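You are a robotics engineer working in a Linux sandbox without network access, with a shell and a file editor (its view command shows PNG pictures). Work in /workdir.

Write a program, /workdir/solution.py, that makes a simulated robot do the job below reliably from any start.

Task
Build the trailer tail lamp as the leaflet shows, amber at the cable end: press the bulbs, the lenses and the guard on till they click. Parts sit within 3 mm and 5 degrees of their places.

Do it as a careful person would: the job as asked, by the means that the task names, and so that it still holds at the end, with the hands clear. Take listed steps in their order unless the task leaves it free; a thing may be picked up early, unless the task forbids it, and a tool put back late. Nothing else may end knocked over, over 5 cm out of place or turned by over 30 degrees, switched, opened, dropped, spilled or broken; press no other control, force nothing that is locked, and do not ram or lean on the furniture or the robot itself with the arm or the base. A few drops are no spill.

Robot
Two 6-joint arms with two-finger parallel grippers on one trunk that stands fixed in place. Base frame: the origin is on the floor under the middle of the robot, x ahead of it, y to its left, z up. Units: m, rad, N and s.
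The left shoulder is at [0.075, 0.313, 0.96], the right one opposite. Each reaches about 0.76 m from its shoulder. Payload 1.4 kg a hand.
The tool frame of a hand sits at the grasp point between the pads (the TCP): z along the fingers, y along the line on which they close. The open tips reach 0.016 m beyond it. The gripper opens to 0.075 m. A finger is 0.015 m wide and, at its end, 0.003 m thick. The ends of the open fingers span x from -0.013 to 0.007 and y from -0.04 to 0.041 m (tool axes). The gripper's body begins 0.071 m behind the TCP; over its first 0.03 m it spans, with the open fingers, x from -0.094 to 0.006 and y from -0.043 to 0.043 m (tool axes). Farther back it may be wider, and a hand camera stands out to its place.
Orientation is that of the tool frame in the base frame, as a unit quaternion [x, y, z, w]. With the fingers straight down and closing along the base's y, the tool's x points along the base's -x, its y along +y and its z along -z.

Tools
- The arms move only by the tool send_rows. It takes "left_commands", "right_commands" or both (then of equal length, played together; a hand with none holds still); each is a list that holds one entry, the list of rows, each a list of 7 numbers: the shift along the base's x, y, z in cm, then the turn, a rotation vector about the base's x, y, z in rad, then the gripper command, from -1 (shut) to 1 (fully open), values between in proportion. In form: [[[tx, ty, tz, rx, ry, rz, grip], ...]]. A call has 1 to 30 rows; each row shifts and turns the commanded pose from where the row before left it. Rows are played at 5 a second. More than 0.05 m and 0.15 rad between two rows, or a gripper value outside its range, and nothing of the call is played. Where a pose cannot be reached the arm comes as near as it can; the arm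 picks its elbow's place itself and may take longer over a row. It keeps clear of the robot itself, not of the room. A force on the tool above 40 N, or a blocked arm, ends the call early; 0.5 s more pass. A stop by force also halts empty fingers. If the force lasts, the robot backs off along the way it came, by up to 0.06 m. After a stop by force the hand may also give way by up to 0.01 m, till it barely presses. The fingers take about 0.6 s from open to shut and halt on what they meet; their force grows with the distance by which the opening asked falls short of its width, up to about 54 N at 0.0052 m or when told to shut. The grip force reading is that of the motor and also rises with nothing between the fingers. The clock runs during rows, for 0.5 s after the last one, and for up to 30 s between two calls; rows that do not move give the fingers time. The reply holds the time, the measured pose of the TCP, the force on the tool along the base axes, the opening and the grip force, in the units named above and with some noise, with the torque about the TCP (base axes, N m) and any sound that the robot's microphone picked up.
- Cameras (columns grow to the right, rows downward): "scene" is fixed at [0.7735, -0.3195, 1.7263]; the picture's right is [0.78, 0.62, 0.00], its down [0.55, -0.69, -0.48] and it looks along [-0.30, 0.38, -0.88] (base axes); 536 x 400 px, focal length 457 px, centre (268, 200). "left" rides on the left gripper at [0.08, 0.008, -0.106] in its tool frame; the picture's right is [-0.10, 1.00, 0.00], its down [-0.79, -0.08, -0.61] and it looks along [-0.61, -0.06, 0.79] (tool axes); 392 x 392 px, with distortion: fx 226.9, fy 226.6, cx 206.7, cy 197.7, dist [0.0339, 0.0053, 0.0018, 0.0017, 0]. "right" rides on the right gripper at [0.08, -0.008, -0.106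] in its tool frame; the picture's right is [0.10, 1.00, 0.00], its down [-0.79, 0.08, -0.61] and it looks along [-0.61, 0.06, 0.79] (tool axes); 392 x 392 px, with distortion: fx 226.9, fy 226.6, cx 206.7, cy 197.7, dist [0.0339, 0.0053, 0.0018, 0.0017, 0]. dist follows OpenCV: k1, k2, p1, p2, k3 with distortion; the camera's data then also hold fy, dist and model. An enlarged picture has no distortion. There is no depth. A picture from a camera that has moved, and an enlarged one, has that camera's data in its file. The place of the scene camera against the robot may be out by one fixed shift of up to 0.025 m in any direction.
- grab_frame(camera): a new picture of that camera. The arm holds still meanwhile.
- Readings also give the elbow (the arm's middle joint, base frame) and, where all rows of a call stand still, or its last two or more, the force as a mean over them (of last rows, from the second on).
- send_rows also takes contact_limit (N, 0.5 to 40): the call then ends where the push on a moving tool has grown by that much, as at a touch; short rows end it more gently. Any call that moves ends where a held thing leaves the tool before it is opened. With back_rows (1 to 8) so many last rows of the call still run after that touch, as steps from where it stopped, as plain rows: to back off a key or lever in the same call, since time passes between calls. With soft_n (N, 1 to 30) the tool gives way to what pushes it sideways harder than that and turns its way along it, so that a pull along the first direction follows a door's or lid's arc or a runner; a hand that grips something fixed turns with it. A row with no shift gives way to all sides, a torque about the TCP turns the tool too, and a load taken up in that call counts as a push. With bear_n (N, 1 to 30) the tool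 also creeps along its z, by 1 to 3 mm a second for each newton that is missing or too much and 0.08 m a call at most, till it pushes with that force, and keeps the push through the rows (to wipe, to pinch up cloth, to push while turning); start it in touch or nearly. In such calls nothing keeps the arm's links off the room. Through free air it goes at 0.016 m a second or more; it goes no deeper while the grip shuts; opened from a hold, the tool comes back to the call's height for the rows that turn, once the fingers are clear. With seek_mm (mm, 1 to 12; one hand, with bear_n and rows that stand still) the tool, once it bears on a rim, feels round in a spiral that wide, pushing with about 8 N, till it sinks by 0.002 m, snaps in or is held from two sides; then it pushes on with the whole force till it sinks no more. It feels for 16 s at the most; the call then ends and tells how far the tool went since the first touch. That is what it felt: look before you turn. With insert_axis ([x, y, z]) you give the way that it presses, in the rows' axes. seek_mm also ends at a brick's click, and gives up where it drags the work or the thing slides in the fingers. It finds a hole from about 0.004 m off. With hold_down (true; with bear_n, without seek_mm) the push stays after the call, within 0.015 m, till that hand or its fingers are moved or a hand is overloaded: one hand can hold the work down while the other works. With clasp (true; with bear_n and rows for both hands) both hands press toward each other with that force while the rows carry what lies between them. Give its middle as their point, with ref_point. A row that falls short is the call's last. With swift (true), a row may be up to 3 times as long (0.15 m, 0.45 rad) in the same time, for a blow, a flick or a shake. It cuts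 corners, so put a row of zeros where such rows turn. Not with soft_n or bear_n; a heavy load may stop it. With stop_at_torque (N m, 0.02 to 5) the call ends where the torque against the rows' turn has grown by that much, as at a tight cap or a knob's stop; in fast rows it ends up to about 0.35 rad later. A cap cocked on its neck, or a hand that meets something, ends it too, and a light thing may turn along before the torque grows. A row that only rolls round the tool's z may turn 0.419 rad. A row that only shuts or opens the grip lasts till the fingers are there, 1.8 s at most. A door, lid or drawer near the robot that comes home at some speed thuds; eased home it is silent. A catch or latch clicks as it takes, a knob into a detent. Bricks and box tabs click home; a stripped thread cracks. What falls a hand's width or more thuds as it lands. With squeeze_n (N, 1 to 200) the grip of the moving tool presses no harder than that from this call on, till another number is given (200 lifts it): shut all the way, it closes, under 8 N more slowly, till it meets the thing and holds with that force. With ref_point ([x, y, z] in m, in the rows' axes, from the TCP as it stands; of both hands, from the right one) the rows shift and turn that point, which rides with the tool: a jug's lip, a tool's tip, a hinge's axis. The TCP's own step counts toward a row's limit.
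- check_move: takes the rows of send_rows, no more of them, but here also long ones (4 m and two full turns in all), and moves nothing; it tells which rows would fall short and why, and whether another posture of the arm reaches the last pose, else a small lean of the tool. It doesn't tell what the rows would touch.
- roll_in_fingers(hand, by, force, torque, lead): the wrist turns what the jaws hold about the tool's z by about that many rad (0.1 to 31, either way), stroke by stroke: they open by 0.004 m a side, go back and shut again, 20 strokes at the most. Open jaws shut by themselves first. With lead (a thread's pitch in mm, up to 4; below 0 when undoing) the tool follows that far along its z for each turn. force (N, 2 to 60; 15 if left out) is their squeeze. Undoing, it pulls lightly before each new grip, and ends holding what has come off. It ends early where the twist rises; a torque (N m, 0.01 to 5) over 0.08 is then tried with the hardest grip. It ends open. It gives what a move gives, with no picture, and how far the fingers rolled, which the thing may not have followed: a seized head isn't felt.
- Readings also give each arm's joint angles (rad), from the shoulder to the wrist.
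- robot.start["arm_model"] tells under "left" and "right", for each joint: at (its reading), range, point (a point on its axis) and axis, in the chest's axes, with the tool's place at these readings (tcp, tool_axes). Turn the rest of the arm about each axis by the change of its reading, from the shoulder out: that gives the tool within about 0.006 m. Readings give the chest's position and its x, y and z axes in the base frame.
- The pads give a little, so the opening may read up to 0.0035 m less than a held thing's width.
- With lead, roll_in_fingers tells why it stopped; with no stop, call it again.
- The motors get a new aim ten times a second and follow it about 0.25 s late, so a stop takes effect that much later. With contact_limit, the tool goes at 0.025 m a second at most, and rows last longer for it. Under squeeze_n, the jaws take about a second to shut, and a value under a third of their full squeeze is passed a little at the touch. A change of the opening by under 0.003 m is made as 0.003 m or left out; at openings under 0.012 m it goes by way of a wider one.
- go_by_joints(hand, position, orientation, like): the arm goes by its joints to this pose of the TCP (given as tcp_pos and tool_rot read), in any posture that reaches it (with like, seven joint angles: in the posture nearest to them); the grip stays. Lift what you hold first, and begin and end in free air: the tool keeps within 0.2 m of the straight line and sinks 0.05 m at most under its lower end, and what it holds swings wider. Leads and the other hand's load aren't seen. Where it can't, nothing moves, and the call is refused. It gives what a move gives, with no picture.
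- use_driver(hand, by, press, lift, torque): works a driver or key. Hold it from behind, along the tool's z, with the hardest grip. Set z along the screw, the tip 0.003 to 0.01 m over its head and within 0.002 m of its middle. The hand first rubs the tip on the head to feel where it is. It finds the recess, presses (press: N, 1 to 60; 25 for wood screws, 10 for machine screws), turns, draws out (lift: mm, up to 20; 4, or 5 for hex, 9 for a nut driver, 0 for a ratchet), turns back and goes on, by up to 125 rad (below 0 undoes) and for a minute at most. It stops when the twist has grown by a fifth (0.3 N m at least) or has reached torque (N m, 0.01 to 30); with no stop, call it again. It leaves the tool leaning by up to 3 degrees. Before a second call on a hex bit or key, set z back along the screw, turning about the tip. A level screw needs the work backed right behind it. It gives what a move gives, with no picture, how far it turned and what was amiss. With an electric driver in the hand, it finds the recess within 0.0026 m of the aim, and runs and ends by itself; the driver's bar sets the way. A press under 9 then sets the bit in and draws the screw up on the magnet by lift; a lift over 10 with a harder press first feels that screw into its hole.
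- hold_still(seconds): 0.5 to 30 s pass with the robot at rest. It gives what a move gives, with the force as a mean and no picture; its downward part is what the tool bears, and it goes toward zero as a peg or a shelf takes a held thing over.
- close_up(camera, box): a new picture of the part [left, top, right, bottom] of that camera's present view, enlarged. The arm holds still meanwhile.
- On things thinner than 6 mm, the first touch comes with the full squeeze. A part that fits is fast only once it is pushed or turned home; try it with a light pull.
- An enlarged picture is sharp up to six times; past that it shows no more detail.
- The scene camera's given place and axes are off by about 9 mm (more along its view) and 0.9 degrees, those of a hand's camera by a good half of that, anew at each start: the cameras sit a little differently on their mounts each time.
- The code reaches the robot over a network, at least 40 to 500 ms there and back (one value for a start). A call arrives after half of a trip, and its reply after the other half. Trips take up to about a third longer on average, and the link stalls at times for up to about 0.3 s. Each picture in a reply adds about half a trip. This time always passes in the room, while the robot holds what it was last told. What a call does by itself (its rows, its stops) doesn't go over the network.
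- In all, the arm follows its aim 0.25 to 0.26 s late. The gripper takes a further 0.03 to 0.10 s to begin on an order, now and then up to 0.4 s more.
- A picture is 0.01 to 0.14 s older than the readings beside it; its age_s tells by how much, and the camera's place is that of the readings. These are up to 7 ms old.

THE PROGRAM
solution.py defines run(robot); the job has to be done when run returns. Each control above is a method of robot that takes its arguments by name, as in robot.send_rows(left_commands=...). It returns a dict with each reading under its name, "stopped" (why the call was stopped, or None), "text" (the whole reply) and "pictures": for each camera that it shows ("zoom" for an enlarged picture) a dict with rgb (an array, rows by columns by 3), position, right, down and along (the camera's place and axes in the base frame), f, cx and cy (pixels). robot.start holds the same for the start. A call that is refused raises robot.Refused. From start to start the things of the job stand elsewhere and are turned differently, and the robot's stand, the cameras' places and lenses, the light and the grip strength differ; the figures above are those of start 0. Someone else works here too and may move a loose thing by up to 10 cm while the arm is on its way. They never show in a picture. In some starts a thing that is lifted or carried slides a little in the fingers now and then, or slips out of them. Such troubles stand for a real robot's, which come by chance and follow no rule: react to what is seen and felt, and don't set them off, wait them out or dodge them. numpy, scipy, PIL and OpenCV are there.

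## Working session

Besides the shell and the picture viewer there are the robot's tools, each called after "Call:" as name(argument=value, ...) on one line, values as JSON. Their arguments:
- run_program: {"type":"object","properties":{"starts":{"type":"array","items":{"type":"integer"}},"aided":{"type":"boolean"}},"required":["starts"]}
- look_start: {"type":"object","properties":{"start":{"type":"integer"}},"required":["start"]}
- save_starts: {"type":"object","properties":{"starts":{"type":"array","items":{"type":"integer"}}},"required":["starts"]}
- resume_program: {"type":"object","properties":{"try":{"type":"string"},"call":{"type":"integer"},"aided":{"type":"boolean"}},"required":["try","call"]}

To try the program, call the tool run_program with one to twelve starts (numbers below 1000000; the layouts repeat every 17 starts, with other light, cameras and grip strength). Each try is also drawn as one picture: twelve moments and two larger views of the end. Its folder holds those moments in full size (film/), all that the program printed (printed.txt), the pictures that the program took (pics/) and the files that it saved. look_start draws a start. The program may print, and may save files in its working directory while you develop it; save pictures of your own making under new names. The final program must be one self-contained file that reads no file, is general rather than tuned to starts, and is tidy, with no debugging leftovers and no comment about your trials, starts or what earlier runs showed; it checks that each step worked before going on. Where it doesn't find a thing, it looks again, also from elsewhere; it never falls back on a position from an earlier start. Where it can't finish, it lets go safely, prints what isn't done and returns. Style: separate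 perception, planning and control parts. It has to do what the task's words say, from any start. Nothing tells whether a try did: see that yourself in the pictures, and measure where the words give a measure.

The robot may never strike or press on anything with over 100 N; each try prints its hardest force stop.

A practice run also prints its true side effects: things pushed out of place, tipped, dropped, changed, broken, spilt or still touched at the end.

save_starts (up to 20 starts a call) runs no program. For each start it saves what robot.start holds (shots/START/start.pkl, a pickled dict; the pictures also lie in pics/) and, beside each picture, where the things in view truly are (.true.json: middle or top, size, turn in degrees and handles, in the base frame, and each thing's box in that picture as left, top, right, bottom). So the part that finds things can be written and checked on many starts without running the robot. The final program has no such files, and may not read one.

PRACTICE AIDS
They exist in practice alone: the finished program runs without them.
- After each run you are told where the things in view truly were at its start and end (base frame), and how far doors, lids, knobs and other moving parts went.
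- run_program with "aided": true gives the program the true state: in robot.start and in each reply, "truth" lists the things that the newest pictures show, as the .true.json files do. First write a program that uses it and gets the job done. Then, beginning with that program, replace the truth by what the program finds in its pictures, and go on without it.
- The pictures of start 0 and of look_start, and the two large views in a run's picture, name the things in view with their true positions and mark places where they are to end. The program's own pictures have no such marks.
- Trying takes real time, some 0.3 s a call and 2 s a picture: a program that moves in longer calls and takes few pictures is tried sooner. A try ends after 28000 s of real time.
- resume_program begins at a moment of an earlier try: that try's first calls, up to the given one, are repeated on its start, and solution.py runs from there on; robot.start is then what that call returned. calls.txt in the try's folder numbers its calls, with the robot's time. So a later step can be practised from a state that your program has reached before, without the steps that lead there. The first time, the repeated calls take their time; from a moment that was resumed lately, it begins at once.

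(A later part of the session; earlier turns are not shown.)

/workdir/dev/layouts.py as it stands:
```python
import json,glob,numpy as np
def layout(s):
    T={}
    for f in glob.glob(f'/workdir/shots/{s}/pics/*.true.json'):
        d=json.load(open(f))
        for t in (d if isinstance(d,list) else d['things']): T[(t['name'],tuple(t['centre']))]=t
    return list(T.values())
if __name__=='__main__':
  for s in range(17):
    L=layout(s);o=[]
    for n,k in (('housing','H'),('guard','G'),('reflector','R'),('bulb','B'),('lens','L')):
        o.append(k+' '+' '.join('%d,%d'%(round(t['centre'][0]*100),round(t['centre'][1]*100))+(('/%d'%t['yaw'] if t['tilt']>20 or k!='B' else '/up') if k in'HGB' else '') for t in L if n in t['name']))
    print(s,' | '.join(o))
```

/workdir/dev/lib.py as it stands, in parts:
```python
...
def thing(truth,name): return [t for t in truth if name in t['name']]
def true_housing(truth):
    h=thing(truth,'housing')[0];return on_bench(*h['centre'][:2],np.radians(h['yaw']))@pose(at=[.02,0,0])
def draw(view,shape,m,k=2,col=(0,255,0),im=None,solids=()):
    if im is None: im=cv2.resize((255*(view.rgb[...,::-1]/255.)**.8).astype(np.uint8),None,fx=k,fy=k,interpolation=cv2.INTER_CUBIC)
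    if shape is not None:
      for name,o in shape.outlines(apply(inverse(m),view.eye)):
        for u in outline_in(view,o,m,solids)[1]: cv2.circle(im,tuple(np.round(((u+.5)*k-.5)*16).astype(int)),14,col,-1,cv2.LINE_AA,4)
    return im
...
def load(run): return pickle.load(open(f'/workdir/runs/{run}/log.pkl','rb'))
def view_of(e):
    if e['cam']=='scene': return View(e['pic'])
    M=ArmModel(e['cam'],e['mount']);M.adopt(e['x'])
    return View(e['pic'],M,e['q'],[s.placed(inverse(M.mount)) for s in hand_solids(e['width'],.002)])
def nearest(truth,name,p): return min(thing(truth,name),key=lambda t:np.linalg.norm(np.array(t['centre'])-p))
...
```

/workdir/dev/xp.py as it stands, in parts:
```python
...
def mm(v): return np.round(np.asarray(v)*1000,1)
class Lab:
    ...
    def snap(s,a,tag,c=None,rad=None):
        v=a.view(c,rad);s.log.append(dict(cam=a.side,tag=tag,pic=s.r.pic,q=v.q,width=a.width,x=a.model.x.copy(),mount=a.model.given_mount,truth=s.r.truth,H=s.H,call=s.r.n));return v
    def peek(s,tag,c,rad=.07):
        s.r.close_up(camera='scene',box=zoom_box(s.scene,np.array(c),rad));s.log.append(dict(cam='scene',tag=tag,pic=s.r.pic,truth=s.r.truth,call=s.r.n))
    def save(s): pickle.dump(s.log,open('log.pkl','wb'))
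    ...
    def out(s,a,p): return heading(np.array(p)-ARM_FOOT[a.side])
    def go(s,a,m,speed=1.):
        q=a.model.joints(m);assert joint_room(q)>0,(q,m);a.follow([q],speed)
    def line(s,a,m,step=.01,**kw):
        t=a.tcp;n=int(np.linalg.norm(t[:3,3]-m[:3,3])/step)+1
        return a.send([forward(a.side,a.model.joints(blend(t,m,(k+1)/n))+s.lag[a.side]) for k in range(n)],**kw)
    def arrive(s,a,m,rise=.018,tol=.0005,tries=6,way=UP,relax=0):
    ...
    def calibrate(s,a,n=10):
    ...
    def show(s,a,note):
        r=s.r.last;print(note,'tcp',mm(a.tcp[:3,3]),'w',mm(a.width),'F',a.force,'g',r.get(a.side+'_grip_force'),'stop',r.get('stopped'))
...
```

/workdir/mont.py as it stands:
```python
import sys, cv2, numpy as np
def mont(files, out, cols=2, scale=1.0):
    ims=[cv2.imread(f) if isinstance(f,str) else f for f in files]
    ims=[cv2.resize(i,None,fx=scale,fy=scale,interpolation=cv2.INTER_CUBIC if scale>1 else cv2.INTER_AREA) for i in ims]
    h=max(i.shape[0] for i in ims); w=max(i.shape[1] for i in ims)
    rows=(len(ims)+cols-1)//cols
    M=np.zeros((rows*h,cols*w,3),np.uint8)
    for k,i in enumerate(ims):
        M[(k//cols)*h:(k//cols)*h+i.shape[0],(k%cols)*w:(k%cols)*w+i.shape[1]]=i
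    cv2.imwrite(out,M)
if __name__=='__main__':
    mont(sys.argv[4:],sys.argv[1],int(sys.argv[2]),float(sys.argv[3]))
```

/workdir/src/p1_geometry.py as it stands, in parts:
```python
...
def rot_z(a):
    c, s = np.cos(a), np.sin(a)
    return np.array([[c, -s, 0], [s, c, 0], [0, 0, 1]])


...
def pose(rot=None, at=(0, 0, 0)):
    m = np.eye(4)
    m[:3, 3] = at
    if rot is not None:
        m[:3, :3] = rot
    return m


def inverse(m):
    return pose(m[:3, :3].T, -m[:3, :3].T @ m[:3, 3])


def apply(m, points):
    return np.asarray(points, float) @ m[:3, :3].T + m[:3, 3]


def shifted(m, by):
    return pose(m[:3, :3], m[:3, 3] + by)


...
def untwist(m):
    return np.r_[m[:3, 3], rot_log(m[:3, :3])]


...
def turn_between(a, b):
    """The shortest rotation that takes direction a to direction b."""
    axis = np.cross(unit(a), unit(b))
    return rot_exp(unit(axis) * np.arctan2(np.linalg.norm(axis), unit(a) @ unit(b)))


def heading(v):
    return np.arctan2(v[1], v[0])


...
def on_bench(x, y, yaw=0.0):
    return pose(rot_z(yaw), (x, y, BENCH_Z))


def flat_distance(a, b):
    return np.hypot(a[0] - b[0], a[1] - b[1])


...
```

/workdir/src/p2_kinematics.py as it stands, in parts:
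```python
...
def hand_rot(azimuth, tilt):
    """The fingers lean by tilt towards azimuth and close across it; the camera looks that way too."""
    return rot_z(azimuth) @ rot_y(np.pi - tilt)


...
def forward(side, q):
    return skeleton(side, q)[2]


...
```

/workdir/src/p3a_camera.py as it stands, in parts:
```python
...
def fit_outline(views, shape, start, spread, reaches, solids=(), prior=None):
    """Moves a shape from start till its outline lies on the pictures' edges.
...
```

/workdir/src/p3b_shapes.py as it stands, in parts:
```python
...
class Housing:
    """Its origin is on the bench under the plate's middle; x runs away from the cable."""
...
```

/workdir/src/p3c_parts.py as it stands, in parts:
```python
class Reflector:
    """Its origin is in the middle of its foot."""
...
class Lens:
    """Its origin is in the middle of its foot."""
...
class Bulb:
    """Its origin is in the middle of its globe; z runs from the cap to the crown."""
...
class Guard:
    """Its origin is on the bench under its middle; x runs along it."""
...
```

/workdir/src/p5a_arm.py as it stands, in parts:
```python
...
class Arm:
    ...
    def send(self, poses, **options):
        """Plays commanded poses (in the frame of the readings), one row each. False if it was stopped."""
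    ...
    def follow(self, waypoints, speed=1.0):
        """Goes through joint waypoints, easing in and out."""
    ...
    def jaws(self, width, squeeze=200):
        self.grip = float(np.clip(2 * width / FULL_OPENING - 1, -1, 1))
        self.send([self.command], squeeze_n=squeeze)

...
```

```bash
cd /workdir; cat runs/008_start1/solution.py; head -c 7000 runs/008_start1/printed.txt; cat runs/007_start1/solution.py
```

```text
import sys;sys.path.insert(0,'/workdir/dev')
from xp import *
def up(L,a,z=.9): L.go(a,shifted(a.tcp,UP*max(0,z-a.tcp[2,3])))
def rel(L,name,p,note):
    t=L.near(name,p);print('  ',note,t and (mm(apply(inverse(L.H),t['centre'])),t['tilt']))
def see_bulb(L,a,c):
    v=L.snap(a,'b_prez',c,.035)
    F=max((fit_outline([v],Bulb(),lying(np.array(c)+d,az),[.004]*3+[.2,.01,.001],(.004,.003,.002,.001,.0007)) for az in np.arange(12)*np.pi/6 for d in([0,0,0],)),key=lambda F:F.support)
    print('   bulb',F.support,mm(apply(F.pose,[0,0,-.008])-c),np.degrees(heading(-F.pose[:3,2])));return F.pose
def grab(L,a,m,B,S,width,squeeze,tag):
    a.jaws(width);L.line(a,shifted(m,UP*.02));L.arrive(a,m,tol=.001,tries=3,relax=.004);L.snap(a,tag+'_at',B[:3,3],.04);a.jaws(0,squeeze);L.show(a,'closed')
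    G=inverse(m)@B
    L.line(a,shifted(m,UP*.03),.005);L.line(a,shifted(m,UP*.1));return held(L,a,G,S,tag)
def held(L,a,G,S,tag):
    v=L.snap(a,tag+'_held',(a.tcp@G)[:3,3],.04 if isinstance(S,Bulb) else .2)
    F=fit_outline([v],S,a.tcp@G,[.003]*3+[.1,.1,.001 if isinstance(S,Bulb) else .05],(.004,.003,.002,.001,.0007));G2=inverse(a.tcp)@F.pose
    print('   held',F.support,mm(untwist(inverse(G)@G2)),'sd',mm(np.sqrt(np.diag(F.covariance))));return G2
def down(L,a,m,n,tag,name,seat):
    for k in range(n):
        a.send([shifted(a.command,-UP*.003)]);print('     down',mm(a.tcp[:3,3]-m[:3,3]),a.force,mm(a.width))
        if a.force[2]>24: break
    L.snap(a,tag+'_down',seat,.05);rel(L,name,seat,'down');L.peek(tag+'_s',seat)
def poke(L,a,P,R,tag,name):
    up(L,a,.88);a.jaws(0);m=pose(R,P-R@[0,0,.016]);L.go(a,shifted(m,UP*.04));L.arrive(a,shifted(m,UP*.006),tol=.001,tries=3)
    for k in range(8):
        a.send([shifted(a.command,-UP*.006)]);print('     poke',mm(a.tcp[:3,3]-m[:3,3]),a.force)
        if a.force[2]>27: break
    L.snap(a,tag+'_poke');L.peek(tag+'_s',P);L.line(a,shifted(m,UP*.06),.008);L.snap(a,tag+'_afterz',P,.06);rel(L,name,P,'poked')
def touch(L,a,m,n):
    up(L,a,.92);L.go(a,shifted(m,UP*.05));L.line(a,m)
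    for k in range(n):
        a.send([shifted(a.command,-UP*.004)]);print('     touch tcp z',mm(a.tcp[2,3]-.74),'cam z',mm((a.tcp@a.model.mount)[2,3]-.74),a.force)
        if a.force[2]>12: break
    L.peek('touch',a.tcp[:3,3],.15);L.line(a,shifted(m,UP*.05))
def run(robot):
  L=Lab(robot);a=L.arms['right']
  try:
    L.calibrate(a);H=L.H;S=Bulb()
    near=lambda n,p:min(thing(L.t0,n),key=lambda t:flat_distance(t['centre'],p))
    for (p,spot,az2,tp,well,az3) in (((.252,-.443),(.28,-.06),1.7,-.55,-.034,.5),((.221,-.308),(.38,-.06),.5,.85,.034,-1.5)):
        c=np.array(near('bulb',p)['centre']);up(L,a);L.go(a,pose(hand_rot(L.out(a,c)+.4,0),c+[.02,0,.08]));B=see_bulb(L,a,c)
        az=heading(-B[:3,2]);R=hand_rot(az,0);m=pose(R,B[:3,3]-R@[0,0,.009]);L.go(a,shifted(m,UP*.06));G=grab(L,a,m,B,S,.04,10,'b')
        if tp<0: az2=2.75
        R=hand_rot(az2,0);m=pose(R,[*spot,m[2,3]+.0005]);L.go(a,shifted(m,UP*.1));L.line(a,shifted(m,UP*.02));L.arrive(a,m,tol=.002,tries=2);a.jaws(.04);L.line(a,shifted(m,UP*.07),.007)
        L.snap(a,'b_laid');c=np.array(L.near('bulb',m[:3,3])['centre']);print('   laid',mm(c-apply(m@G,[0,0,-.008])));B=see_bulb(L,a,c)
        az=heading(-B[:3,2])+(np.pi if tp<0 else 0);R=hand_rot(az,tp);m=pose(R,B[:3,3]-R@[0,0,.006]);up(L,a,.88);L.go(a,shifted(m,UP*.08));G=grab(L,a,m,B,S,.04,20,'b')
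        seat=apply(H,[well,0,.048]);R=hand_rot(az3,tp-np.sign(tp)*np.radians(79));R=turn_between(R@G[:3,2],UP)@R;m=pose(R,seat-R@G[:3,3])
        up(L,a,.9);L.go(a,shifted(m,UP*.09));L.line(a,shifted(m,UP*.03));L.sight(a,'b_hover');G=held(L,a,G,S,'bh');R=turn_between(R@G[:3,2],UP)@R;m=pose(R,seat-R@G[:3,3])
        L.arrive(a,shifted(m,UP*.015));L.snap(a,'b_hoverz',seat,.05);rel(L,'bulb',seat,'hover');L.peek('b_s',seat)
        down(L,a,m,11,'b','bulb',seat)
        a.send([forward(a.side,a.q+L.lag[a.side])]);a.jaws(.034);L.line(a,shifted(a.tcp,UP*.06),.006);L.snap(a,'b_afterz',seat,.05);rel(L,'bulb',seat,'after')
        poke(L,a,seat+UP*.012,hand_rot(0,0),'b','bulb')
    t=thing(L.t0,'guard')[0];B=on_bench(*t['centre'][:2],np.radians(t['yaw']));R=hand_rot(np.radians(t['yaw']-90),.15);m=pose(R,apply(B,[0,0,.057])-R@[0,0,.009])
    up(L,a);L.go(a,shifted(m,UP*.08));G=grab(L,a,m,B,Guard(),.03,200,'g')
    seat=H@pose(rot_z(np.pi),[0,0,.02]);m=seat@inverse(G);L.go(a,shifted(m,UP*.08));L.line(a,shifted(m,UP*.035));L.sight(a,'g_hover');G=held(L,a,G,Guard(),'gh');m=seat@inverse(G)
    L.arrive(a,shifted(m,UP*.015));L.snap(a,'g_hover');rel(L,'guard',seat[:3,3],'hover');L.peek('g_s',apply(H,[.146,0,.03]))
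    down(L,a,m,16,'g','guard',apply(H,[.146,0,.03]));a.send([forward(a.side,a.q+L.lag[a.side])]);a.jaws(.03);L.line(a,shifted(a.tcp,UP*.06),.006)
    for x in(-.146,.146): poke(L,a,apply(H,[x,0,.082]),hand_rot(0,0),'g','guard')
    touch(L,a,pose(hand_rot(1.,1.15),[.40,.19,.80]),16)
    touch(L,a,pose(hand_rot(1.,-.85),[.27,-.05,.80]),16)
  finally: L.save()
   sight 0.85 419 [ 8.  -0.2  3.6]   sight 0.85 461 [ 0.1 -4.5 -3. ]   sight 0.79 429 [2.8 1.7 2.6]   sight 0.81 469 [0.3 0.1 0.4]   sight 0.80 300 [ 0.8  0.1 -0.1]   sight 0.84 450 [ 0.6  0.2 -0.3]   sight 0.80 377 [-1.6  0.4  0.1]   sight 0.78 464 [-0.7 -0.4  0.4]   sight 0.83 464 [-0.4  0.2  0.3]   sight 0.86 462 [ 0.1  0.2 -0.1]
 [  0.1   4.3  12.1  75.9   5.3  97.5   3.7   3.3   1.5  20.3  -5.6  -5.8  -1.4 -19.5   7.3   0.3  -2.5  -5.7  -4.5   2.1   2.8]
   bulb 0.9516129032258065 [ 1.  -1.5  0.3] -15.217434320974181
   arrive [ 3.1 -1.4  2.6] [-0.1  0.2 -0.3]
   relaxed [-1.1  0.9  0. ]
closed tcp [ 243.2 -440.8  760.7] w 22.8 F [ 0.29  0.14 -0.24] g 11.0 stop None
   held 0.9642857142857143 [  0.9   0.1  -2.3 -18.7 -10.1   0. ] sd [0.5 0.1 0.5 5.9 9.4 1. ]
   arrive [ 2.  -1.9  0.2] [-1.2 -2.8 -0.2]
   laid [-0.5 -4.  -1.3]
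   bulb 1.0 [-0.7  1.6  1.5] 156.86159273736516
   arrive [ 0.9 -0.1 12.8] [ 1.9  1.6 11.9] [ 1.7  1.7 10.7]
   relaxed [ 1.7  1.8 11. ]
closed tcp [278.3 -63.2 771.7] w 18.1 F [-0.52 -1.24 17.95] g 15.0 stop None
      TEXT 55 ['stopped in row 4 (right hand): the held thing left the tool; the commanded pose is now the measured one'] ["right joints allow a turn about the tool's z of", 'stopped in row 4 (right hand)']
   held 0.2702702702702703 [ -0.4   0.4   3.4  12.  -46.9  -0. ] sd [ 2.8  0.4  0.5 22.  61.7  1. ]
   sight 0.48 188 [-3.  -0.7  1.2]   held 0.35064935064935066 [  1.4  -2.5  -0.4  31.7 -76.5  -0. ] sd [ 2.3  0.4  0.3 14.5 42.3  1. ]
   arrive [ -2.6   4.5 -13.6] [-0.9  1.8 -0.4] [-0.2  0.5  0.2] [-0.4 -0.3  0.4] [-0.1 -0.3  0.2]
   hover (array([-116.,  -88.,   10.]), 79)
     down [-0.4 -0.3 12. ] [-0.9 -0.6  4.6] 0.0
     down [-0.1 -0.3  9. ] [0.6 0.  2.8] 0.0
     down [ 0.1 -0.3  6.4] [ 0.  -1.2  6.7] 0.0
     down [-0.1 -0.4  3.3] [-0.1  0.4  4.3] 0.0
     down [ 0.1 -0.4  0.3] [1.  0.1 2.8] 0.0
     down [ 0.  -0.4 -2.5] [0.1 0.  4. ] 0.0
     down [ 0.1 -0.4 -3.4] [-3.6 -0.7  8.8] 0.0
     down [ 0.1  0.8 -3.9] [-6.6 -3.3 16.2] 0.0
     down [ 2.   1.3 -4.2] [-6.6 -2.4 13.5] 0.0
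     down [ 2.2  1.3 -4.7] [-10.3  -3.9  18.1] 0.0
     down [ 5.   1.6 -4.8] [-8.1 -2.6 13.5] 0.0
   down (array([-116.,  -88.,   10.]), 79)
   after (array([-116.,  -88.,   10.]), 79)
   arrive [-3.3 -1.6 12.6] [ 0.3 -1.3  0.8] [-0.2 -0.8 -0.1]
     poke [ 0.1 -0.6 -0.1] [-0.8 -0.7  2.3]
     poke [ 0.3 -0.6 -6.5] [ 3.6  0.9 -0.4]
     poke [  0.4  -0.6 -12.6] [-0.9 -0.8  2.3]
     poke [  0.2  -0.7 -19. ] [0.7 0.6 2.7]
     poke [  1.3  -0.5 -24. ] [-0.4 -0.7  2.2]
     poke [  1.1  -0.6 -30.5] [ 1.2 -1.5  2.2]
     poke [  1.4  -0.6 -31. ] [-2.6 -1.1  6.7]
     poke [  1.2  -0.6 -31.6] [-2.4 -0.1  9.2]
   poked (array([-116.,  -88.,   10.]), 79)
   bulb 0.8387096774193549 [ 0.4 -0.3 -0.5] -0.07199309822101807
      TEXT 108 ["right hand out of reach, approached as far as the arm can: row 4 (row 4: the arm would meet the robot's body; short by 0.005 m and 0.07 rad)"] ['right hand out of reach, approached as far as the arm can', "right joints allow a turn about the tool's z of"]
      TEXT 112 ["right hand out of reach, approached as far as the arm can: row 4 (row 4: the arm would meet the robot's body; short by 0.004 m and 0.0 rad)"] ['right hand out of reach, approached as far as the arm can', "right joints allow a turn about the tool's z of"]
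      TEXT 113 ["right hand out of reach, approached as far as the arm can: row 6 (row 6: the arm would meet the robot's body; short by 0.003 m and 0.0 rad)"] ['right hand out of reach, approached as far as the arm can', "right joints allow a turn about the tool's z of"]
   arrive [5.7 0.7 0.4] [-1.2  1.5 12.2] [-1.3 -0.2 15.8]
   relaxed [-4.2 -0.2 17.1]
closed tcp [ 209.7 -308.7  778.7] w 0.0 F [ 1.68  0.55 -1.61] g 0.1 stop None
      TEXT 118 ["right hand out of reach, approached as far as the arm can: row 1 (row 1: the arm would meet the robot's body; short by 0.004 m and 0.0 rad)"] ['right hand out of reach, approached as far as the arm can', "right joints allow a turn about the tool's z of"]
   held 0.045454545454545456 [-0.3  0.1  0.1 16.1  2.6 -0. ] sd [ 1.7  0.2  1.5 88.2 95.9  1. ]
   arrive [  7.7  -1.7 -10.5] [  6.6  -1.8 -10.3]
   laid [-115.7   -9.9    0.4]
   bulb 0.9850746268656716 [-0.9 -0.3  1.6] 156.15896996328726
Traceback (most recent call last):
  File "solution.py", line 46, in run
    az=heading(-B[:3,2])+(np.pi if tp<0 else 0);R=hand_rot(az,tp);m=pose(R,B[:3,3]-R@[0,0,.006]);up(L,a,.88);L.go(a,shifted(m,UP*.08));G=grab(L,a,m,B,S,.04,20,'b')
                                                                                                             ~~~~^^^^^^^^^^^^^^^^^^^^^
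  File "/workdir/dev/xp.py", line 31, in go
    q=a.model.joints(m);assert joint_room(q)>0,(q,m);a.follow([q],speed)
                               ^^^^^^^^^^^^^^^
AssertionError: (array([ 0.587 ,  0.6149,  1.7256,  1.2702, -0.7054, -2.4365]), array([[ 0.6037, -0.4042, -0.6872,  0.2814],
       [-0.2668, -0.9147,  0.3037, -0.0713],
       [-0.7513,  0.    , -0.66  ,  0.8371],
       [ 0.    ,  0.    ,  0.    ,  1.    ]]))
import sys;sys.path.insert(0,'/workdir/dev')
from xp import *
def pick(L,a,t,z,az,tilt,width=.075,squeeze=200,tag=''):
    c=np.array(t['centre']);m=pose(hand_rot(az,tilt),[c[0],c[1],z])
    L.go(a,shifted(a.tcp,UP*max(0,.9-a.tcp[2,3])));L.go(a,shifted(m,UP*.13));a.jaws(width);L.snap(a,tag+'_far')
    L.line(a,shifted(m,UP*.05));L.snap(a,tag+'_pre');L.snap(a,tag+'_prez',c,.045)
    L.arrive(a,m,tol=.001,tries=3);L.snap(a,tag+'_at');a.jaws(0,squeeze);L.show(a,'closed');L.words()
    L.line(a,shifted(m,UP*.03),.005);L.line(a,shifted(m,UP*.13));L.snap(a,tag+'_held');L.show(a,'lifted')
    t=L.near(t['name'],a.tcp[:3,3]);off=np.array(t['centre'])-a.tcp[:3,3];print('   in hand',mm(off),'expected',mm(c-m[:3,3]),t['tilt'])
    return off
def rel(L,name,p,note):
    t=L.near(name,p);print('  ',note,t and (mm(apply(inverse(L.H),t['centre'])),t['tilt']))
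def put(L,a,name,R,off,seat,clear,tag,force=10,opening=.004):
    m=pose(R,seat-off)
    L.go(a,shifted(m,UP*.09));L.arrive(a,shifted(m,UP*(clear+.003)));L.snap(a,tag+'_hover');L.snap(a,tag+'_hoverz',seat,.05);rel(L,name,seat,'hover');L.peek(tag+'_s',seat)
    for k in range(int((clear+.003+force/750)/.003)+1):
        a.send([shifted(a.command,-UP*.003)]);print('     down',mm(a.tcp[:3,3]-m[:3,3]),mm(a.command[2,3]-forward(a.side,a.q)[2,3]),a.force,mm(a.width),a.sounds);a.sounds=''
    L.snap(a,tag+'_down');rel(L,name,seat,'down');L.peek(tag+'_s',seat)
    if a.tcp[2,3]-m[2,3]>.003:
        a.send([a.command]*3,bear_n=force,seek_mm=3,insert_axis=[0,0,-1]);L.words();L.show(a,'seek');L.snap(a,tag+'_seek');rel(L,name,seat,'seek')
    a.send([forward(a.side,a.q+L.lag[a.side])]);a.jaws(a.width+opening+.004);L.line(a,shifted(a.tcp,UP*.06),.006);L.snap(a,tag+'_after');L.snap(a,tag+'_afterz',seat,.05);rel(L,name,seat,'after');L.peek(tag+'_s',seat)
def run(robot):
  L=Lab(robot);a=L.arms['right']
  try:
    L.calibrate(a);H=L.H
    near=lambda n,p:min(thing(L.t0,n),key=lambda t:flat_distance(t['centre'],p))
    t=near('reflector',(.38,.02));az=L.out(a,t['centre']);off=pick(L,a,t,.769,az,0,.065,20,'r')
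    seat=apply(H,[-.102,0,.031]);az2=0.3;put(L,a,'reflector',hand_rot(az2,0),rot_z(az2-az)@off,seat,.014,'r',5)
    t=near('red lens',(.40,-.54));az=L.out(a,t['centre']);off=pick(L,a,t,.773,az,0,.075,30,'l')
    seat=apply(H,[.034,0,.046]);az2=-1.4;put(L,a,'lens',hand_rot(az2,0),rot_z(az2-az)@off,seat,.011,'l',25)
    for t in thing(L.t0,'bulb'):
        c=np.array(t['centre']);print(t)
        m=pose(hand_rot(L.out(a,c)+(0 if c[0]>.27 else .9*np.sign(c[1]+.3)),0),c+[0.03,0,.09])
        try:
            L.go(a,shifted(a.tcp,UP*max(0,.9-a.tcp[2,3])));L.go(a,m);L.snap(a,'b_pre');L.snap(a,'b_prez',c,.035)
        except Exception as e: print(repr(e))
    t=thing(L.t0,'guard')[0];c=np.array(t['centre'])
    for az,tilt in((0,.4),(1.3,0),(-1.3,0)):
        L.go(a,pose(hand_rot(az,tilt),c+[-.03,0,.12]));L.snap(a,'g');L.snap(a,'gz',c+[0,0,.03],.05)
  finally: L.save()
```

```bash
cd /workdir; python3 -c "
import sys;sys.path.insert(0,'dev')
from layouts import *
for t in layout(8): print(t)
"; cat dev/t14.py dev/t16.py
```

```text
{'name': 'tail lamp housing', 'centre': [0.38, 0.24, 0.757], 'size': [0.36, 0.094, 0.034], 'yaw': -90.0, 'tilt': 0, 'foot_top_z': [0.74, 0.774], 'box': [71, 106, 298, 183]}
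{'name': 'reflector', 'centre': [0.191, 0.29, 0.751], 'size': [0.046, 0.046, 0.022], 'yaw': -20.0, 'tilt': 0, 'foot_top_z': [0.74, 0.762], 'box': [181, -10, 223, 15]}
{'name': 'reflector', 'centre': [0.459, 0.506, 0.751], 'size': [0.046, 0.046, 0.022], 'yaw': -19.0, 'tilt': 0, 'foot_top_z': [0.74, 0.762], 'box': [324, 153, 358, 182]}
{'name': 'reflector', 'centre': [0.572, 0.391, 0.751], 'size': [0.046, 0.046, 0.022], 'yaw': 17.0, 'tilt': 0, 'foot_top_z': [0.74, 0.762], 'box': [261, 209, 268, 228]}
{'name': 'reflector', 'centre': [0.446, 0.595, 0.751], 'size': [0.046, 0.046, 0.022], 'yaw': 39.0, 'tilt': 0, 'foot_top_z': [0.74, 0.762], 'box': [378, 140, 416, 169]}
{'name': 'amber bulb', 'centre': [0.265, 0.192, 0.765], 'size': [0.024, 0.024, 0.04], 'yaw': -90.0, 'tilt': 0, 'foot_top_z': [0.745, 0.785], 'box': [125, 69, 144, 91]}
{'name': 'amber lens', 'centre': [0.437, -0.143, 0.763], 'size': [0.056, 0.056, 0.046], 'yaw': -120.0, 'tilt': 0, 'foot_top_z': [0.74, 0.786], 'box': [-1, 186, 14, 216]}
{'name': 'clear bulb', 'centre': [0.304, 0.311, 0.75], 'size': [0.024, 0.024, 0.04], 'yaw': -66.0, 'tilt': 79, 'foot_top_z': [0.732, 0.769], 'box': [213, 83, 241, 105]}
{'name': 'red lens', 'centre': [0.633, -0.183, 0.763], 'size': [0.056, 0.056, 0.046], 'yaw': -4.0, 'tilt': 0, 'foot_top_z': [0.74, 0.786], 'box': [17, 249, 51, 277]}
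{'name': 'clear bulb', 'centre': [0.314, 0.115, 0.75], 'size': [0.024, 0.024, 0.04], 'yaw': -8.0, 'tilt': 79, 'foot_top_z': [0.732, 0.769], 'box': [84, 110, 112, 127]}
{'name': 'red lens', 'centre': [0.483, 0.053, 0.763], 'size': [0.056, 0.056, 0.046], 'yaw': -71.0, 'tilt': 0, 'foot_top_z': [0.74, 0.786], 'box': [86, 190, 121, 224]}
{'name': 'clear bulb', 'centre': [0.265, 0.248, 0.765], 'size': [0.024, 0.024, 0.04], 'yaw': -90.0, 'tilt': 0, 'foot_top_z': [0.745, 0.785], 'box': [168, 62, 188, 84]}
{'name': 'white lens', 'centre': [0.602, -0.088, 0.763], 'size': [0.056, 0.056, 0.046], 'yaw': -26.0, 'tilt': 0, 'foot_top_z': [0.74, 0.786], 'box': [50, 237, 81, 265]}
{'name': 'stone guard', 'centre': [0.493, 0.269, 0.771], 'size': [0.297, 0.044, 0.062], 'yaw': 90.0, 'tilt': 0, 'foot_top_z': [0.74, 0.802], 'box': [144, 176, 299, 229]}
from shapefit import *
L=load('007_start1');H=L[0]['H'];x=L[-1]['x'];V=[]
for e in L:
    if e['cam']=='scene': continue
    e['x']=x;v=view_of(e)
    if v.shows(apply(H,np.c_[np.linspace(-.1,.1,9),np.full(9,-.118),np.full(9,.018)])).sum()>=5 and v.f<300: V.append(v)
def make(p):
    p=p/1000
    class B:
        contrast=.02
        def outlines(s,eye):
            tabs=[oblong(sorted((k*p[0],k*p[5])),(-p[6],p[6]),.002,(3,4)) for k in(-1,1)]
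            o=np.concatenate([oblong((-p[0],p[0]),(-p[1],p[1]),p[2],(30,6))]+[ring(p[4],p[2],12,0,k*p[3]) for k in(-1.5,-.5,.5,1.5)]+tabs)
            return [('colour',unhidden(o,[Solid.box((-p[0],p[0]),(-p[1],p[1]),(0,p[2]-.0005))],eye))]
    return B()
p0=np.array([114,18,18,56,8,134,10.])
F=max((fit_outline(V[:4],make(p0),H@pose(at=[dx,-.118,0]),[.01,.01,1e-4,1e-4,1e-4,.05],(.006,.004,.003,.002)) for dx in np.arange(-.04,.04,.008)),key=lambda F:F.support);print(len(V),F.support,untwist(inverse(H)@F.pose))
cases=[[V[:8],F.pose]];p=shapefit(make,p0,3,cases,np.array([.01,.01,1e-4,1e-4,1e-4,.05]),(.003,.003,.002,.002,.0015))
mont([top_view(v,cases[0][1],(-.16,.16),(-.05,.05),p[2]/1000,2500) for v in V[:6]],'/workdir/v/a.png',2,1)
from lib import *
from layouts import layout
for s in range(17):
    st=pickle.load(open(f'/workdir/shots/{s}/start.pkl','rb'));v=View(st['pictures']['scene']);T=layout(s);H=true_housing(T);t=time.time()
    M=match_plan(v,Housing.plan,(.45,0),.6,np.radians(np.arange(0,360,5)));d=untwist(inverse(H)@M[0][1]);far=[m for m in M if np.abs(untwist(inverse(M[0][1])@m[1])[[0,1,5]]/(.05,.05,.4)).max()>1]
    print(s,'%.2f next %.2f'%(M[0][0],far[0][0]),np.round(d[[0,1,5]],3),'%.1fs'%(time.time()-t),end=' | ')
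    M=match_plan(v,Leaflet.plan,(.6,0),.6,np.radians(np.arange(0,360,4)));print('leaf %.2f'%M[0][0],np.round(untwist(inverse(H)@M[0][1])[[0,1,5]],2),end=' | ')
    M=match_plan(v,Block.plan,H[:3,3],.25,np.radians(np.arange(0,180,4)));print('block %.2f'%M[0][0],np.round(untwist(inverse(H)@M[0][1])[[0,1,5]],2),end=' | ')
    g=thing(T,'guard')[0];G=on_bench(*g['centre'][:2],np.radians(g['yaw']));M=match_plan(v,Guard.plan,H[:3,3],.25,np.radians(np.arange(0,180,3)));print('guard %.2f'%M[0][0],np.round(untwist(inverse(G)@M[0][1])[[0,1,5]],2))
```

```bash
cd /workdir; cat runs/010_start9/printed.txt | cut -c1-600 | tail -30; grep -n "touch" runs/009_start9/printed.txt | tail -20; cat runs/007_start1/printed.txt | cut -c1-250 | head -70
```

```text
   sight 0.76 464 [0.1 3.7 0.1]   sight 0.75 444 [ 1.9  0.3 -0.5]   sight 0.82 470 [ 0.2 -0.2 -1.2]   sight 0.80 487 [-0.2  0.1  0.4]   sight 0.91 461 [ 0.1 -0.3 -0.1]   sight 0.82 433 [-0.3  0.3 -1.4]   sight 0.79 347 [ 0.1  0.2 -0.9]   sight 0.65 239 [-0.6  0.  -0.3]   sight 0.81 474 [-0.3 -0.2  0.6]   sight 0.85 434 [ 0.1  0.4 -0.2]
 [ -0.    7.6  -2.   13.1  -3.6   9.6   2.6  -1.4   2.9   1.7  -1.1   1.  -10.3 -11.2  -0.8  -0.2   1.8  -1.6   0.9   0.6   0.6]
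   sight 0.88 527 [ 5.7  7.1 -5.2]   sight 0.82 529 [-0.5 -7.3 -2.7]   sight 0.75 417 [ 1.1 -1.5  1.5]   sight 0.84 450 [0.4 0.2 0.2]   sight 0.82 418 [-1.1  0.4  0.2]   sight 0.85 398 [ 0.6 -0.3  0.3]   sight 0.82 472 [-2.2 -0.7  0.7]   sight 0.85 534 [-0.4  0.   0.2]
 [  0.1   2.3   0.  -27.8  15.4 -18.6   4.7   4.2   1.7  -7.4  -0.2   0.3   3.9 -10.2   7.8  -1.9   2.1  -6.8   0.5  -1.7  -0.9]
     touch tcp z 30.0 cam z 15.8 [-1.8  2.8 12.9] up in tool [-0.8652  0.001  -0.5014]
     touch tcp z 62.1 cam z 21.1 [-3.4  4.  12.7] up in tool [-0.9495  0.0066 -0.3138]
     touch tcp z 21.0 cam z 154.4 [-1.   0.3 10.2] up in tool [ 0.5728 -0.0022 -0.8197]
ik -0.85 [-0.8609  0.5452  1.5248  1.5649 -0.3758  0.604 ]
   sight 0.84 418 [ 8.2 -0.5  3.6]   sight 0.85 463 [ 0.3 -4.4 -2.8]   sight 0.80 438 [2.7 2.  3. ]   sight 0.81 469 [ 0.5  0.4 -0. ]   sight 0.81 301 [ 0.2  0.7 -0.5]   sight 0.84 450 [ 0.4 -0.1 -0.3]   sight 0.79 375 [-1.1 -0.2 -0. ]   sight 0.78 4
 [  0.1   1.3  15.   75.9   4.6  96.9   5.5   3.5  -2.2  21.2  -5.4  -6.1  -2.  -18.6   6.6   0.4  -2.2  -6.3  -4.7   1.9   2.6]
   arrive [3.6 2.3 9.1] [-0.6  0.4 -0.1]
closed tcp [383.2  23.4 764.8] w 45.2 F [-0.44  0.23  1.29] g 16.3 stop None
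      TEXT ["right joints allow a turn about the tool's z of: [2.094, -1.92]"]
lifted tcp [386.7  26.3 892. ] w 45.2 F [2.1 1.  1.1] g None stop None
   in hand [ -1.7   0.7 -14. ] expected [  0.   0. -18.] 0
   arrive [-2.9  1.  -3. ] [ 0.5  1.8 -0.9] [-0.4  0.5 -0.3] [0.4 0.3 0.6] [ 0.3 -0.  -0.1]
   hover (array([-101.,    5.,   49.]), 1)
     down [ 0.1 -0.5 13. ] -2.4 [-2.4 -0.1  1.5] 45.2 
     down [-0.9 -1.   9.7] -2.0 [-4.8 -2.3  0.8] 45.2 
     down [-0.7 -0.9  9.3] -4.6 [-2.8 -0.6  1.9] 45.2 
     down [-0.7 -0.9  9.2] -7.5 [-3.3 -1.4  4.2] 45.2 
     down [-0.6 -0.9  8.9] -10.2 [-1.3 -1.3  5.2] 45.2 
     down [-0.6 -0.9  8.5] -12.8 [-0.2 -0.5  7.9] 45.2 
     down [-0.4 -0.9  8.4] -15.8 [-3.1 -0.9  8.7] 45.2 
     down [-0.4 -0.9  8.2] -18.6 [-1.3 -1.3  8.5] 45.2 
   down (array([-101.,    4.,   42.]), 0)
      TEXT ["right joints allow a turn about the tool's z of: [2.094, -2.094]", 'the right tool went since the first touch: [-0.0001, 0.0002, -0.0007]']
seek tcp [ 380.2 -179.4  792. ] w 45.2 F [ 0.56 -0.08  8.73] g 16.6 stop None
   seek (array([-101.,    4.,   42.]), 2)
   after (array([-101.,    0.,   29.]), 0)
   arrive [-3.6  4.   5.8] [-0.3 -0.   0.8]
closed tcp [ 403.4 -536.9  771.4] w 55.1 F [-0.45  1.13  1.32] g 26.3 stop None
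      TEXT ["right joints allow a turn about the tool's z of: [2.269, -1.92]"]
lifted tcp [ 402.  -536.9  887.2] w 55.1 F [ 4.9 -2.9 -0.9] g None stop None
   in hand [ 1.  -0.1 -9.2] expected [  0.   0. -10.] 2
   arrive [1.7 0.2 0.9] [-1.2  0.7 -0.4] [-0.1  0.5  0.6]
   hover (array([36.,  0., 64.]), 1)
     down [ 0.5  0.3 11.5] -7.0 [-0.3 -0.1  1.4] 55.1 
     down [0.7 0.3 8.4] -6.9 [ 0.1 -0.1  2.7] 55.1 
     down [0.  0.9 6.7] -8.3 [-1.6 -0.2  1.9] 55.1 
     down [0.  1.2 3.4] -7.9 [ 0.1 -0.6  2.6] 55.1 
     down [-0.4  1.6 -0.5] -6.9 [0.  0.1 2.7] 55.1 
     down [ 0.2  1.5 -1.9] -8.5 [-0.5  0.2  3.7] 55.1 
     down [ 0.2  1.6 -2.3] -11.1 [-1.3  0.6  4.8] 55.1 
     down [ 0.2  1.7 -2.8] -13.6 [-2.1  0.   7.5] 55.1 
     down [ 0.3  1.7 -3. ] -16.4 [-2.3 -0.1  8.4] 55.1 
     down [ 0.4  1.9 -3.5] -18.9 [-3.2 -0.2 11.4] 55.1 
     down [ 0.4  1.9 -3.9] -21.5 [-3.3 -0.7 13.9] 55.1 
     down [ 0.4  2.2 -4.3] -24.0 [-4.6  0.1 14.9] 55.1 
     down [ 0.4  2.6 -4.8] -26.5 [-4.5  0.6 17.6] 55.1 
     down [ 0.   2.6 -5.9] -28.4 [-3.7  0.4 18.8] 55.1 
     down [-0.1  2.8 -6.2] -31.1 [-4.2 -0.5 21.5] 55.1 
     down [ 0.1  2.6 -6.6] -33.7 [-4.5 -0.5 23.3] 55.1 
   down (array([34.,  0., 45.]), 0)
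   after (array([34.,  0., 45.]), 0)
{'name': 'amber bulb', 'centre': [0.221, -0.308, 0.75], 'size': [0.024, 0.024, 0.04], 'yaw': 55.0, 'tilt': 79, 'foot_top_z': [0.732, 0.769]}
{'name': 'clear bulb', 'centre': [0.292, -0.164, 0.75], 'size': [0.024, 0.024, 0.04], 'yaw': -170.0, 'tilt': 79, 'foot_top_z': [0.732, 0.769]}
{'name': 'clear bulb', 'centre': [0.252, -0.443, 0.75], 'size': [0.024, 0.024, 0.04], 'yaw': -70.0, 'tilt': 79, 'foot_top_z': [0.732, 0.769]}
{'name': 'clear bulb', 'centre': [0.199, -0.215, 0.75], 'size': [0.024, 0.024, 0.04], 'yaw': 89.0, 'tilt': 79, 'foot_top_z': [0.732, 0.769]}
```

```bash
cd /workdir; cat > solution.py <<'EOF'
import sys;sys.path.insert(0,'/workdir/dev')
from xp import *
def up(L,a,z=.9): L.go(a,shifted(a.tcp,UP*max(0,z-a.tcp[2,3])))
def rel(L,name,p,note):
    t=L.near(name,p);h=thing(L.r.truth,'housing');H=true_housing(L.r.truth) if h else L.H
    print('  ',note,t and (mm(apply(inverse(H),t['centre'])),t['tilt']),'housing moved',mm(untwist(inverse(L.H0)@H))[[0,1,5]])
def grab(L,a,m,B,S,width,squeeze,tag):
    up(L,a);L.go(a,shifted(m,UP*.08));a.jaws(width);L.line(a,shifted(m,UP*.02));L.arrive(a,m,tol=.001,tries=3,relax=.004);L.snap(a,tag+'_at',B[:3,3],.04);a.jaws(0,squeeze);L.show(a,'closed')
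    G=inverse(m)@B
    L.line(a,shifted(m,UP*.03),.005);L.line(a,shifted(m,UP*.1));return held(L,a,G,S,tag)
def held(L,a,G,S,tag):
    v=L.snap(a,tag+'_held',(a.tcp@G)[:3,3],.2 if isinstance(S,Guard) else .04)
    F=fit_outline([v],S,a.tcp@G,[.003]*3+[.05,.05,.05 if isinstance(S,Guard) else .001],(.004,.003,.002,.001,.0007));G2=inverse(a.tcp)@F.pose
    print('   held',F.support,mm(untwist(inverse(G)@G2)),'sd',mm(np.sqrt(np.diag(F.covariance))));return G2
def resight(L,a,tag):
    v=L.snap(a,tag);held_solids=[]
    F=fit_outline([v],Housing(),L.H,[.004]*3+[.02]*3,(.004,.003,.002,.001,.001));print('   housing',F.support,mm(untwist(inverse(L.H)@F.pose)));return F.pose
def down(L,a,m,n,tag,name,seat,limit=24):
    for k in range(n):
        a.send([shifted(a.command,-UP*.003)]);print('     down',mm(a.tcp[:3,3]-m[:3,3]),a.force,mm(a.width))
        if a.force[2]>limit: break
    L.snap(a,tag+'_down',seat,.05);rel(L,name,seat,'down');L.peek(tag+'_s',seat)
def poke(L,a,P,R,tag,name):
    up(L,a,.88);a.jaws(0);m=pose(R,P-R@[0,0,.016]);L.go(a,shifted(m,UP*.04));L.arrive(a,shifted(m,UP*.008),tol=.001,tries=3)
    for k in range(14):
        a.send([shifted(a.command,-UP*.005)]);print('     poke',mm(a.tcp[:3,3]-m[:3,3]),a.force)
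        if a.force[2]>30: break
    L.snap(a,tag+'_poke');L.peek(tag+'_s',P);L.line(a,shifted(m,UP*.06),.008);L.snap(a,tag+'_afterz',P,.06);rel(L,name,P,'poked')
def put(L,a,G,S,seatH,R,hover,n,tag,name,limit,opening):
    seat=apply(L.H,seatH);m=pose(R,seat-R@G[:3,3]);up(L,a,.9);L.go(a,shifted(m,UP*.09));L.line(a,shifted(m,UP*.04))
    H=resight(L,a,tag+'_hover');G=held(L,a,G,S,tag+'h');seat=apply(H,seatH);R=turn_between(R@G[:3,2],H[:3,2])@R
    if isinstance(S,Guard):
        d=heading((R@G[:3,:3])[:,0])-heading(H[:3,0]);d=(d+np.pi/2)%np.pi-np.pi/2;R=rot_z(-d)@R
    m=pose(R,seat-R@G[:3,3])
    L.arrive(a,shifted(m,UP*hover));L.snap(a,tag+'_hoverz',seat,.05);rel(L,name,seat,'hover');L.peek(tag+'_s',seat)
    down(L,a,m,n,tag,name,seat,limit)
    a.send([forward(a.side,a.q+L.lag[a.side])]);a.jaws(a.width+opening);L.line(a,shifted(a.tcp,UP*.06),.006);L.snap(a,tag+'_afterz',seat,.05);rel(L,name,seat,'after')
def run(robot):
  L=Lab(robot);a=L.arms['left'];L.H0=L.H
  try:
    L.arms['right'].follow([np.array([-1.2,0,1.6,1.3,0,0])]);L.calibrate(a);H=L.H
    near=lambda n,p:min(thing(L.t0,n),key=lambda t:flat_distance(t['centre'],p))
    c=near('reflector',(.459,.506))['centre'];B=on_bench(*c[:2]);R=hand_rot(L.out(a,c),0)
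    G=grab(L,a,pose(R,B[:3,3]+UP*.027),B,Reflector(),.065,20,'r');put(L,a,G,Reflector(),[-.102,0,.018],hand_rot(0,0),.018,3,'r','reflector',6,.008)
    for p,x in(((.265,.192),-.102),((.265,.248),-.034)):
        c=near('bulb',p)['centre'];B=pose(None,np.array(c)+UP*.008);R=hand_rot(-1.57,0)
        G=grab(L,a,pose(R,B[:3,3]+UP*.008),B,Bulb(),.04,15,'b');put(L,a,G,Bulb(),[x,0,.048],hand_rot(0,0),.015,14,'b','bulb',22 if x<-.1 else 5,.01)
        poke(L,a,apply(H,[x,0,.06]),hand_rot(0,0),'b','bulb')
    c=near('red lens',(.483,.053))['centre'];B=on_bench(*c[:2]);R=hand_rot(L.out(a,c),0)
    G=grab(L,a,pose(R,B[:3,3]+UP*.033),B,Lens(),.075,25,'l');put(L,a,G,Lens(),[-.102,0,.022],hand_rot(0,0),.015,9,'l','lens',6,.012)
    poke(L,a,apply(H,[-.102,0,.068]),hand_rot(0,0),'l','lens')
    t=thing(L.t0,'guard')[0];B=on_bench(*t['centre'][:2],np.radians(t['yaw']));R=hand_rot(np.radians(t['yaw']-90),0);m=pose(R,apply(B,[0,0,.057])-R@[0,0,.009])
    G=grab(L,a,m,B,Guard(),.03,40,'g');put(L,a,G,Guard(),[0,0,.02],hand_rot(heading(H[:3,0])+np.pi/2,0),.016,12,'g','guard',12,.02)
    for x in(-.146,.146): poke(L,a,apply(H,[x,0,.082]),hand_rot(0,0),'g','guard')
  finally: L.save()
EOF
```

```text
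(no output)
```

Call:
run_program(starts=[8], aided=true)

```text
start 8: the program crashed; ended at 75 s after 36 calls; force stops 0; side effects: tl reflector1 is still touched; picture: runs/011_start8/film.png
truly, at the start (base frame, m): tail lamp housing middle [0.38, 0.24, 0.757], turned -90.0 degrees; reflector middle [0.191, 0.29, 0.751], turned -20.0 degrees; reflector middle [0.459, 0.506, 0.751], turned -19.0 degrees; reflector middle [0.572, 0.391, 0.751], turned 17.0 degrees; reflector middle [0.446, 0.595, 0.751], turned 39.0 degrees; amber bulb middle [0.265, 0.192, 0.765], turned -90.0 degrees; amber lens middle [0.437, -0.143, 0.763], turned -120.0 degrees; clear bulb middle [0.304, 0.311, 0.75], turned -66.0 degrees; red lens middle [0.633, -0.183, 0.763], turned -4.0 degrees; clear bulb middle [0.314, 0.115, 0.75], turned -8.0 degrees; red lens middle [0.483, 0.053, 0.763], turned -71.0 degrees; clear bulb middle [0.265, 0.248, 0.765], turned -90.0 degrees; white lens middle [0.602, -0.088, 0.763], turned -26.0 degrees; stone guard middle [0.493, 0.269, 0.771], turned 90.0 degrees
truly, at the end (base frame, m): tail lamp housing middle [0.38, 0.24, 0.757], turned -90.0 degrees; reflector middle [0.191, 0.29, 0.751], turned -20.0 degrees; reflector middle [0.458, 0.506, 0.834], turned -19.0 degrees; reflector middle [0.572, 0.391, 0.751], turned 17.0 degrees; reflector middle [0.446, 0.595, 0.751], turned 39.0 degrees; amber bulb middle [0.265, 0.192, 0.765], turned -90.0 degrees; amber lens middle [0.437, -0.143, 0.763], turned -120.0 degrees; clear bulb middle [0.304, 0.311, 0.75], turned -66.0 degrees; red lens middle [0.633, -0.183, 0.763], turned -4.0 degrees; clear bulb middle [0.314, 0.115, 0.75], turned -8.0 degrees; red lens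 middle [0.483, 0.053, 0.763], turned -71.0 degrees; clear bulb middle [0.265, 0.248, 0.765], turned -90.0 degrees; white lens middle [0.602, -0.088, 0.763], turned -26.0 degrees; stone guard middle [0.493, 0.269, 0.771], turned 90.0 degrees; leaflet middle [0.757, 0.3, 0.873], turned -89.0 degrees
   sight 0.84 498 [1.2 1.2 4. ]   sight 0.80 369 [-1.3  1.7  0.9]   sight 0.89 388 [-0.6  2.7  0.5]   sight 0.84 464 [ 0.7 -0.2 -1.3]   sight 0.83 383 [0.2 0.2 0. ]   sight 0.85 423 [ 0.3 -0.  -0.4]   sight 0.83 412 [-0.8  0.3  0.5]   sight 0.75 260 [ 0.1 -1.  -0.1]   sight 0.82 423 [-0.6 -0.6  0.7]   sight 0.83 501 [-0.9 -0.3  0.2]
 [ -0.1   4.3  18.1 -63.4 -18.4  20.7   5.9   3.1  -1.  -10.3  -2.   -0.1   2.6 -21.   -4.4   1.1  -1.6   3.3  -1.    8.    6.1]
   arrive [ 5.  -1.   7.9] [ 0.8 -1.5  0.9] [-1.3 -1.3 -2.4]
   relaxed [-1.5 -1.4 -2.4]
closed tcp [457.3 505.  765.2] w 45.0 F [-0.64 -0.94  0.34] g 16.1 stop None
   held 0.0990990990990991 [ -2.   -0.6   0.8   2.2 -11.1  -0. ] sd [ 0.8  0.6  0.9 25.2 20.2  1. ]
Traceback (most recent call last):
  File "solution.py", line 44, in run
    G=grab(L,a,pose(R,B[:3,3]+UP*.027),B,Reflector(),.065,20,'r');put(L,a,G,Reflector(),[-.102,0,.018],hand_rot(0,0),.018,3,'r','reflector',6,.008)
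                                                                  ~~~^^^^^^^^^^^^^^^^^^^^^^^^^^^^^^^^^^^^^^^^^^^^^^^^^^^^^^^^^^^^^^^^^^^^^^^^^^^^^^
  File "solution.py", line 30, in put
    seat=apply(L.H,seatH);m=pose(R,seat-R@G[:3,3]);up(L,a,.9);L.go(a,shifted(m,UP*.09));L.line(a,shifted(m,UP*.04))
                                                   ~~^^^^^^^^
  File "solution.py", line 3, in up
    def up(L,a,z=.9): L.go(a,shifted(a.tcp,UP*max(0,z-a.tcp[2,3])))
                      ~~~~^^^^^^^^^^^^^^^^^^^^^^^^^^^^^^^^^^^^^^^^^
  File "/workdir/dev/xp.py", line 31, in go
    q=a.model.joints(m);assert joint_room(q)>0,(q,m);a.follow([q],speed)
                               ^^^^^^^^^^^^^^^
AssertionError: (None, array([[-0.8882, -0.4582, -0.0338,  0.4546],
       [-0.4579,  0.8888, -0.0182,  0.5051],
       [ 0.0384, -0.0007, -0.9993,  0.9   ],
       [ 0.    ,  0.    ,  0.    ,  1.    ]]))
```

```bash
cd /workdir; export OMP_NUM_THREADS=1; cat > dev/t17.py <<'EOF'
from lib import *
L=load('011_start8');ims=[]
for e in L:
    if e['tag'].startswith('r_'):
        v=view_of(e);t=nearest(e['truth'],'reflector',v.eye);print(t,v.eye,v.f)
        ims.append(draw(v,Reflector(),pose(None,np.array(t['centre'])-UP*.011)))
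mont(ims,'/workdir/v/a.png',2,.8)
EOF
cd dev; python3 t17.py
```

```text
{'name': 'reflector', 'centre': [0.459, 0.506, 0.751], 'size': [0.046, 0.046, 0.022], 'yaw': -19.0, 'tilt': 0, 'foot_top_z': [0.74, 0.762]} [0.3837 0.4774 0.8685] 741.9
{'name': 'reflector', 'centre': [0.458, 0.506, 0.834], 'size': [0.046, 0.046, 0.022], 'yaw': -19.0, 'tilt': 1, 'foot_top_z': [0.822, 0.846]} [0.3839 0.4794 0.9536] 741.9
```

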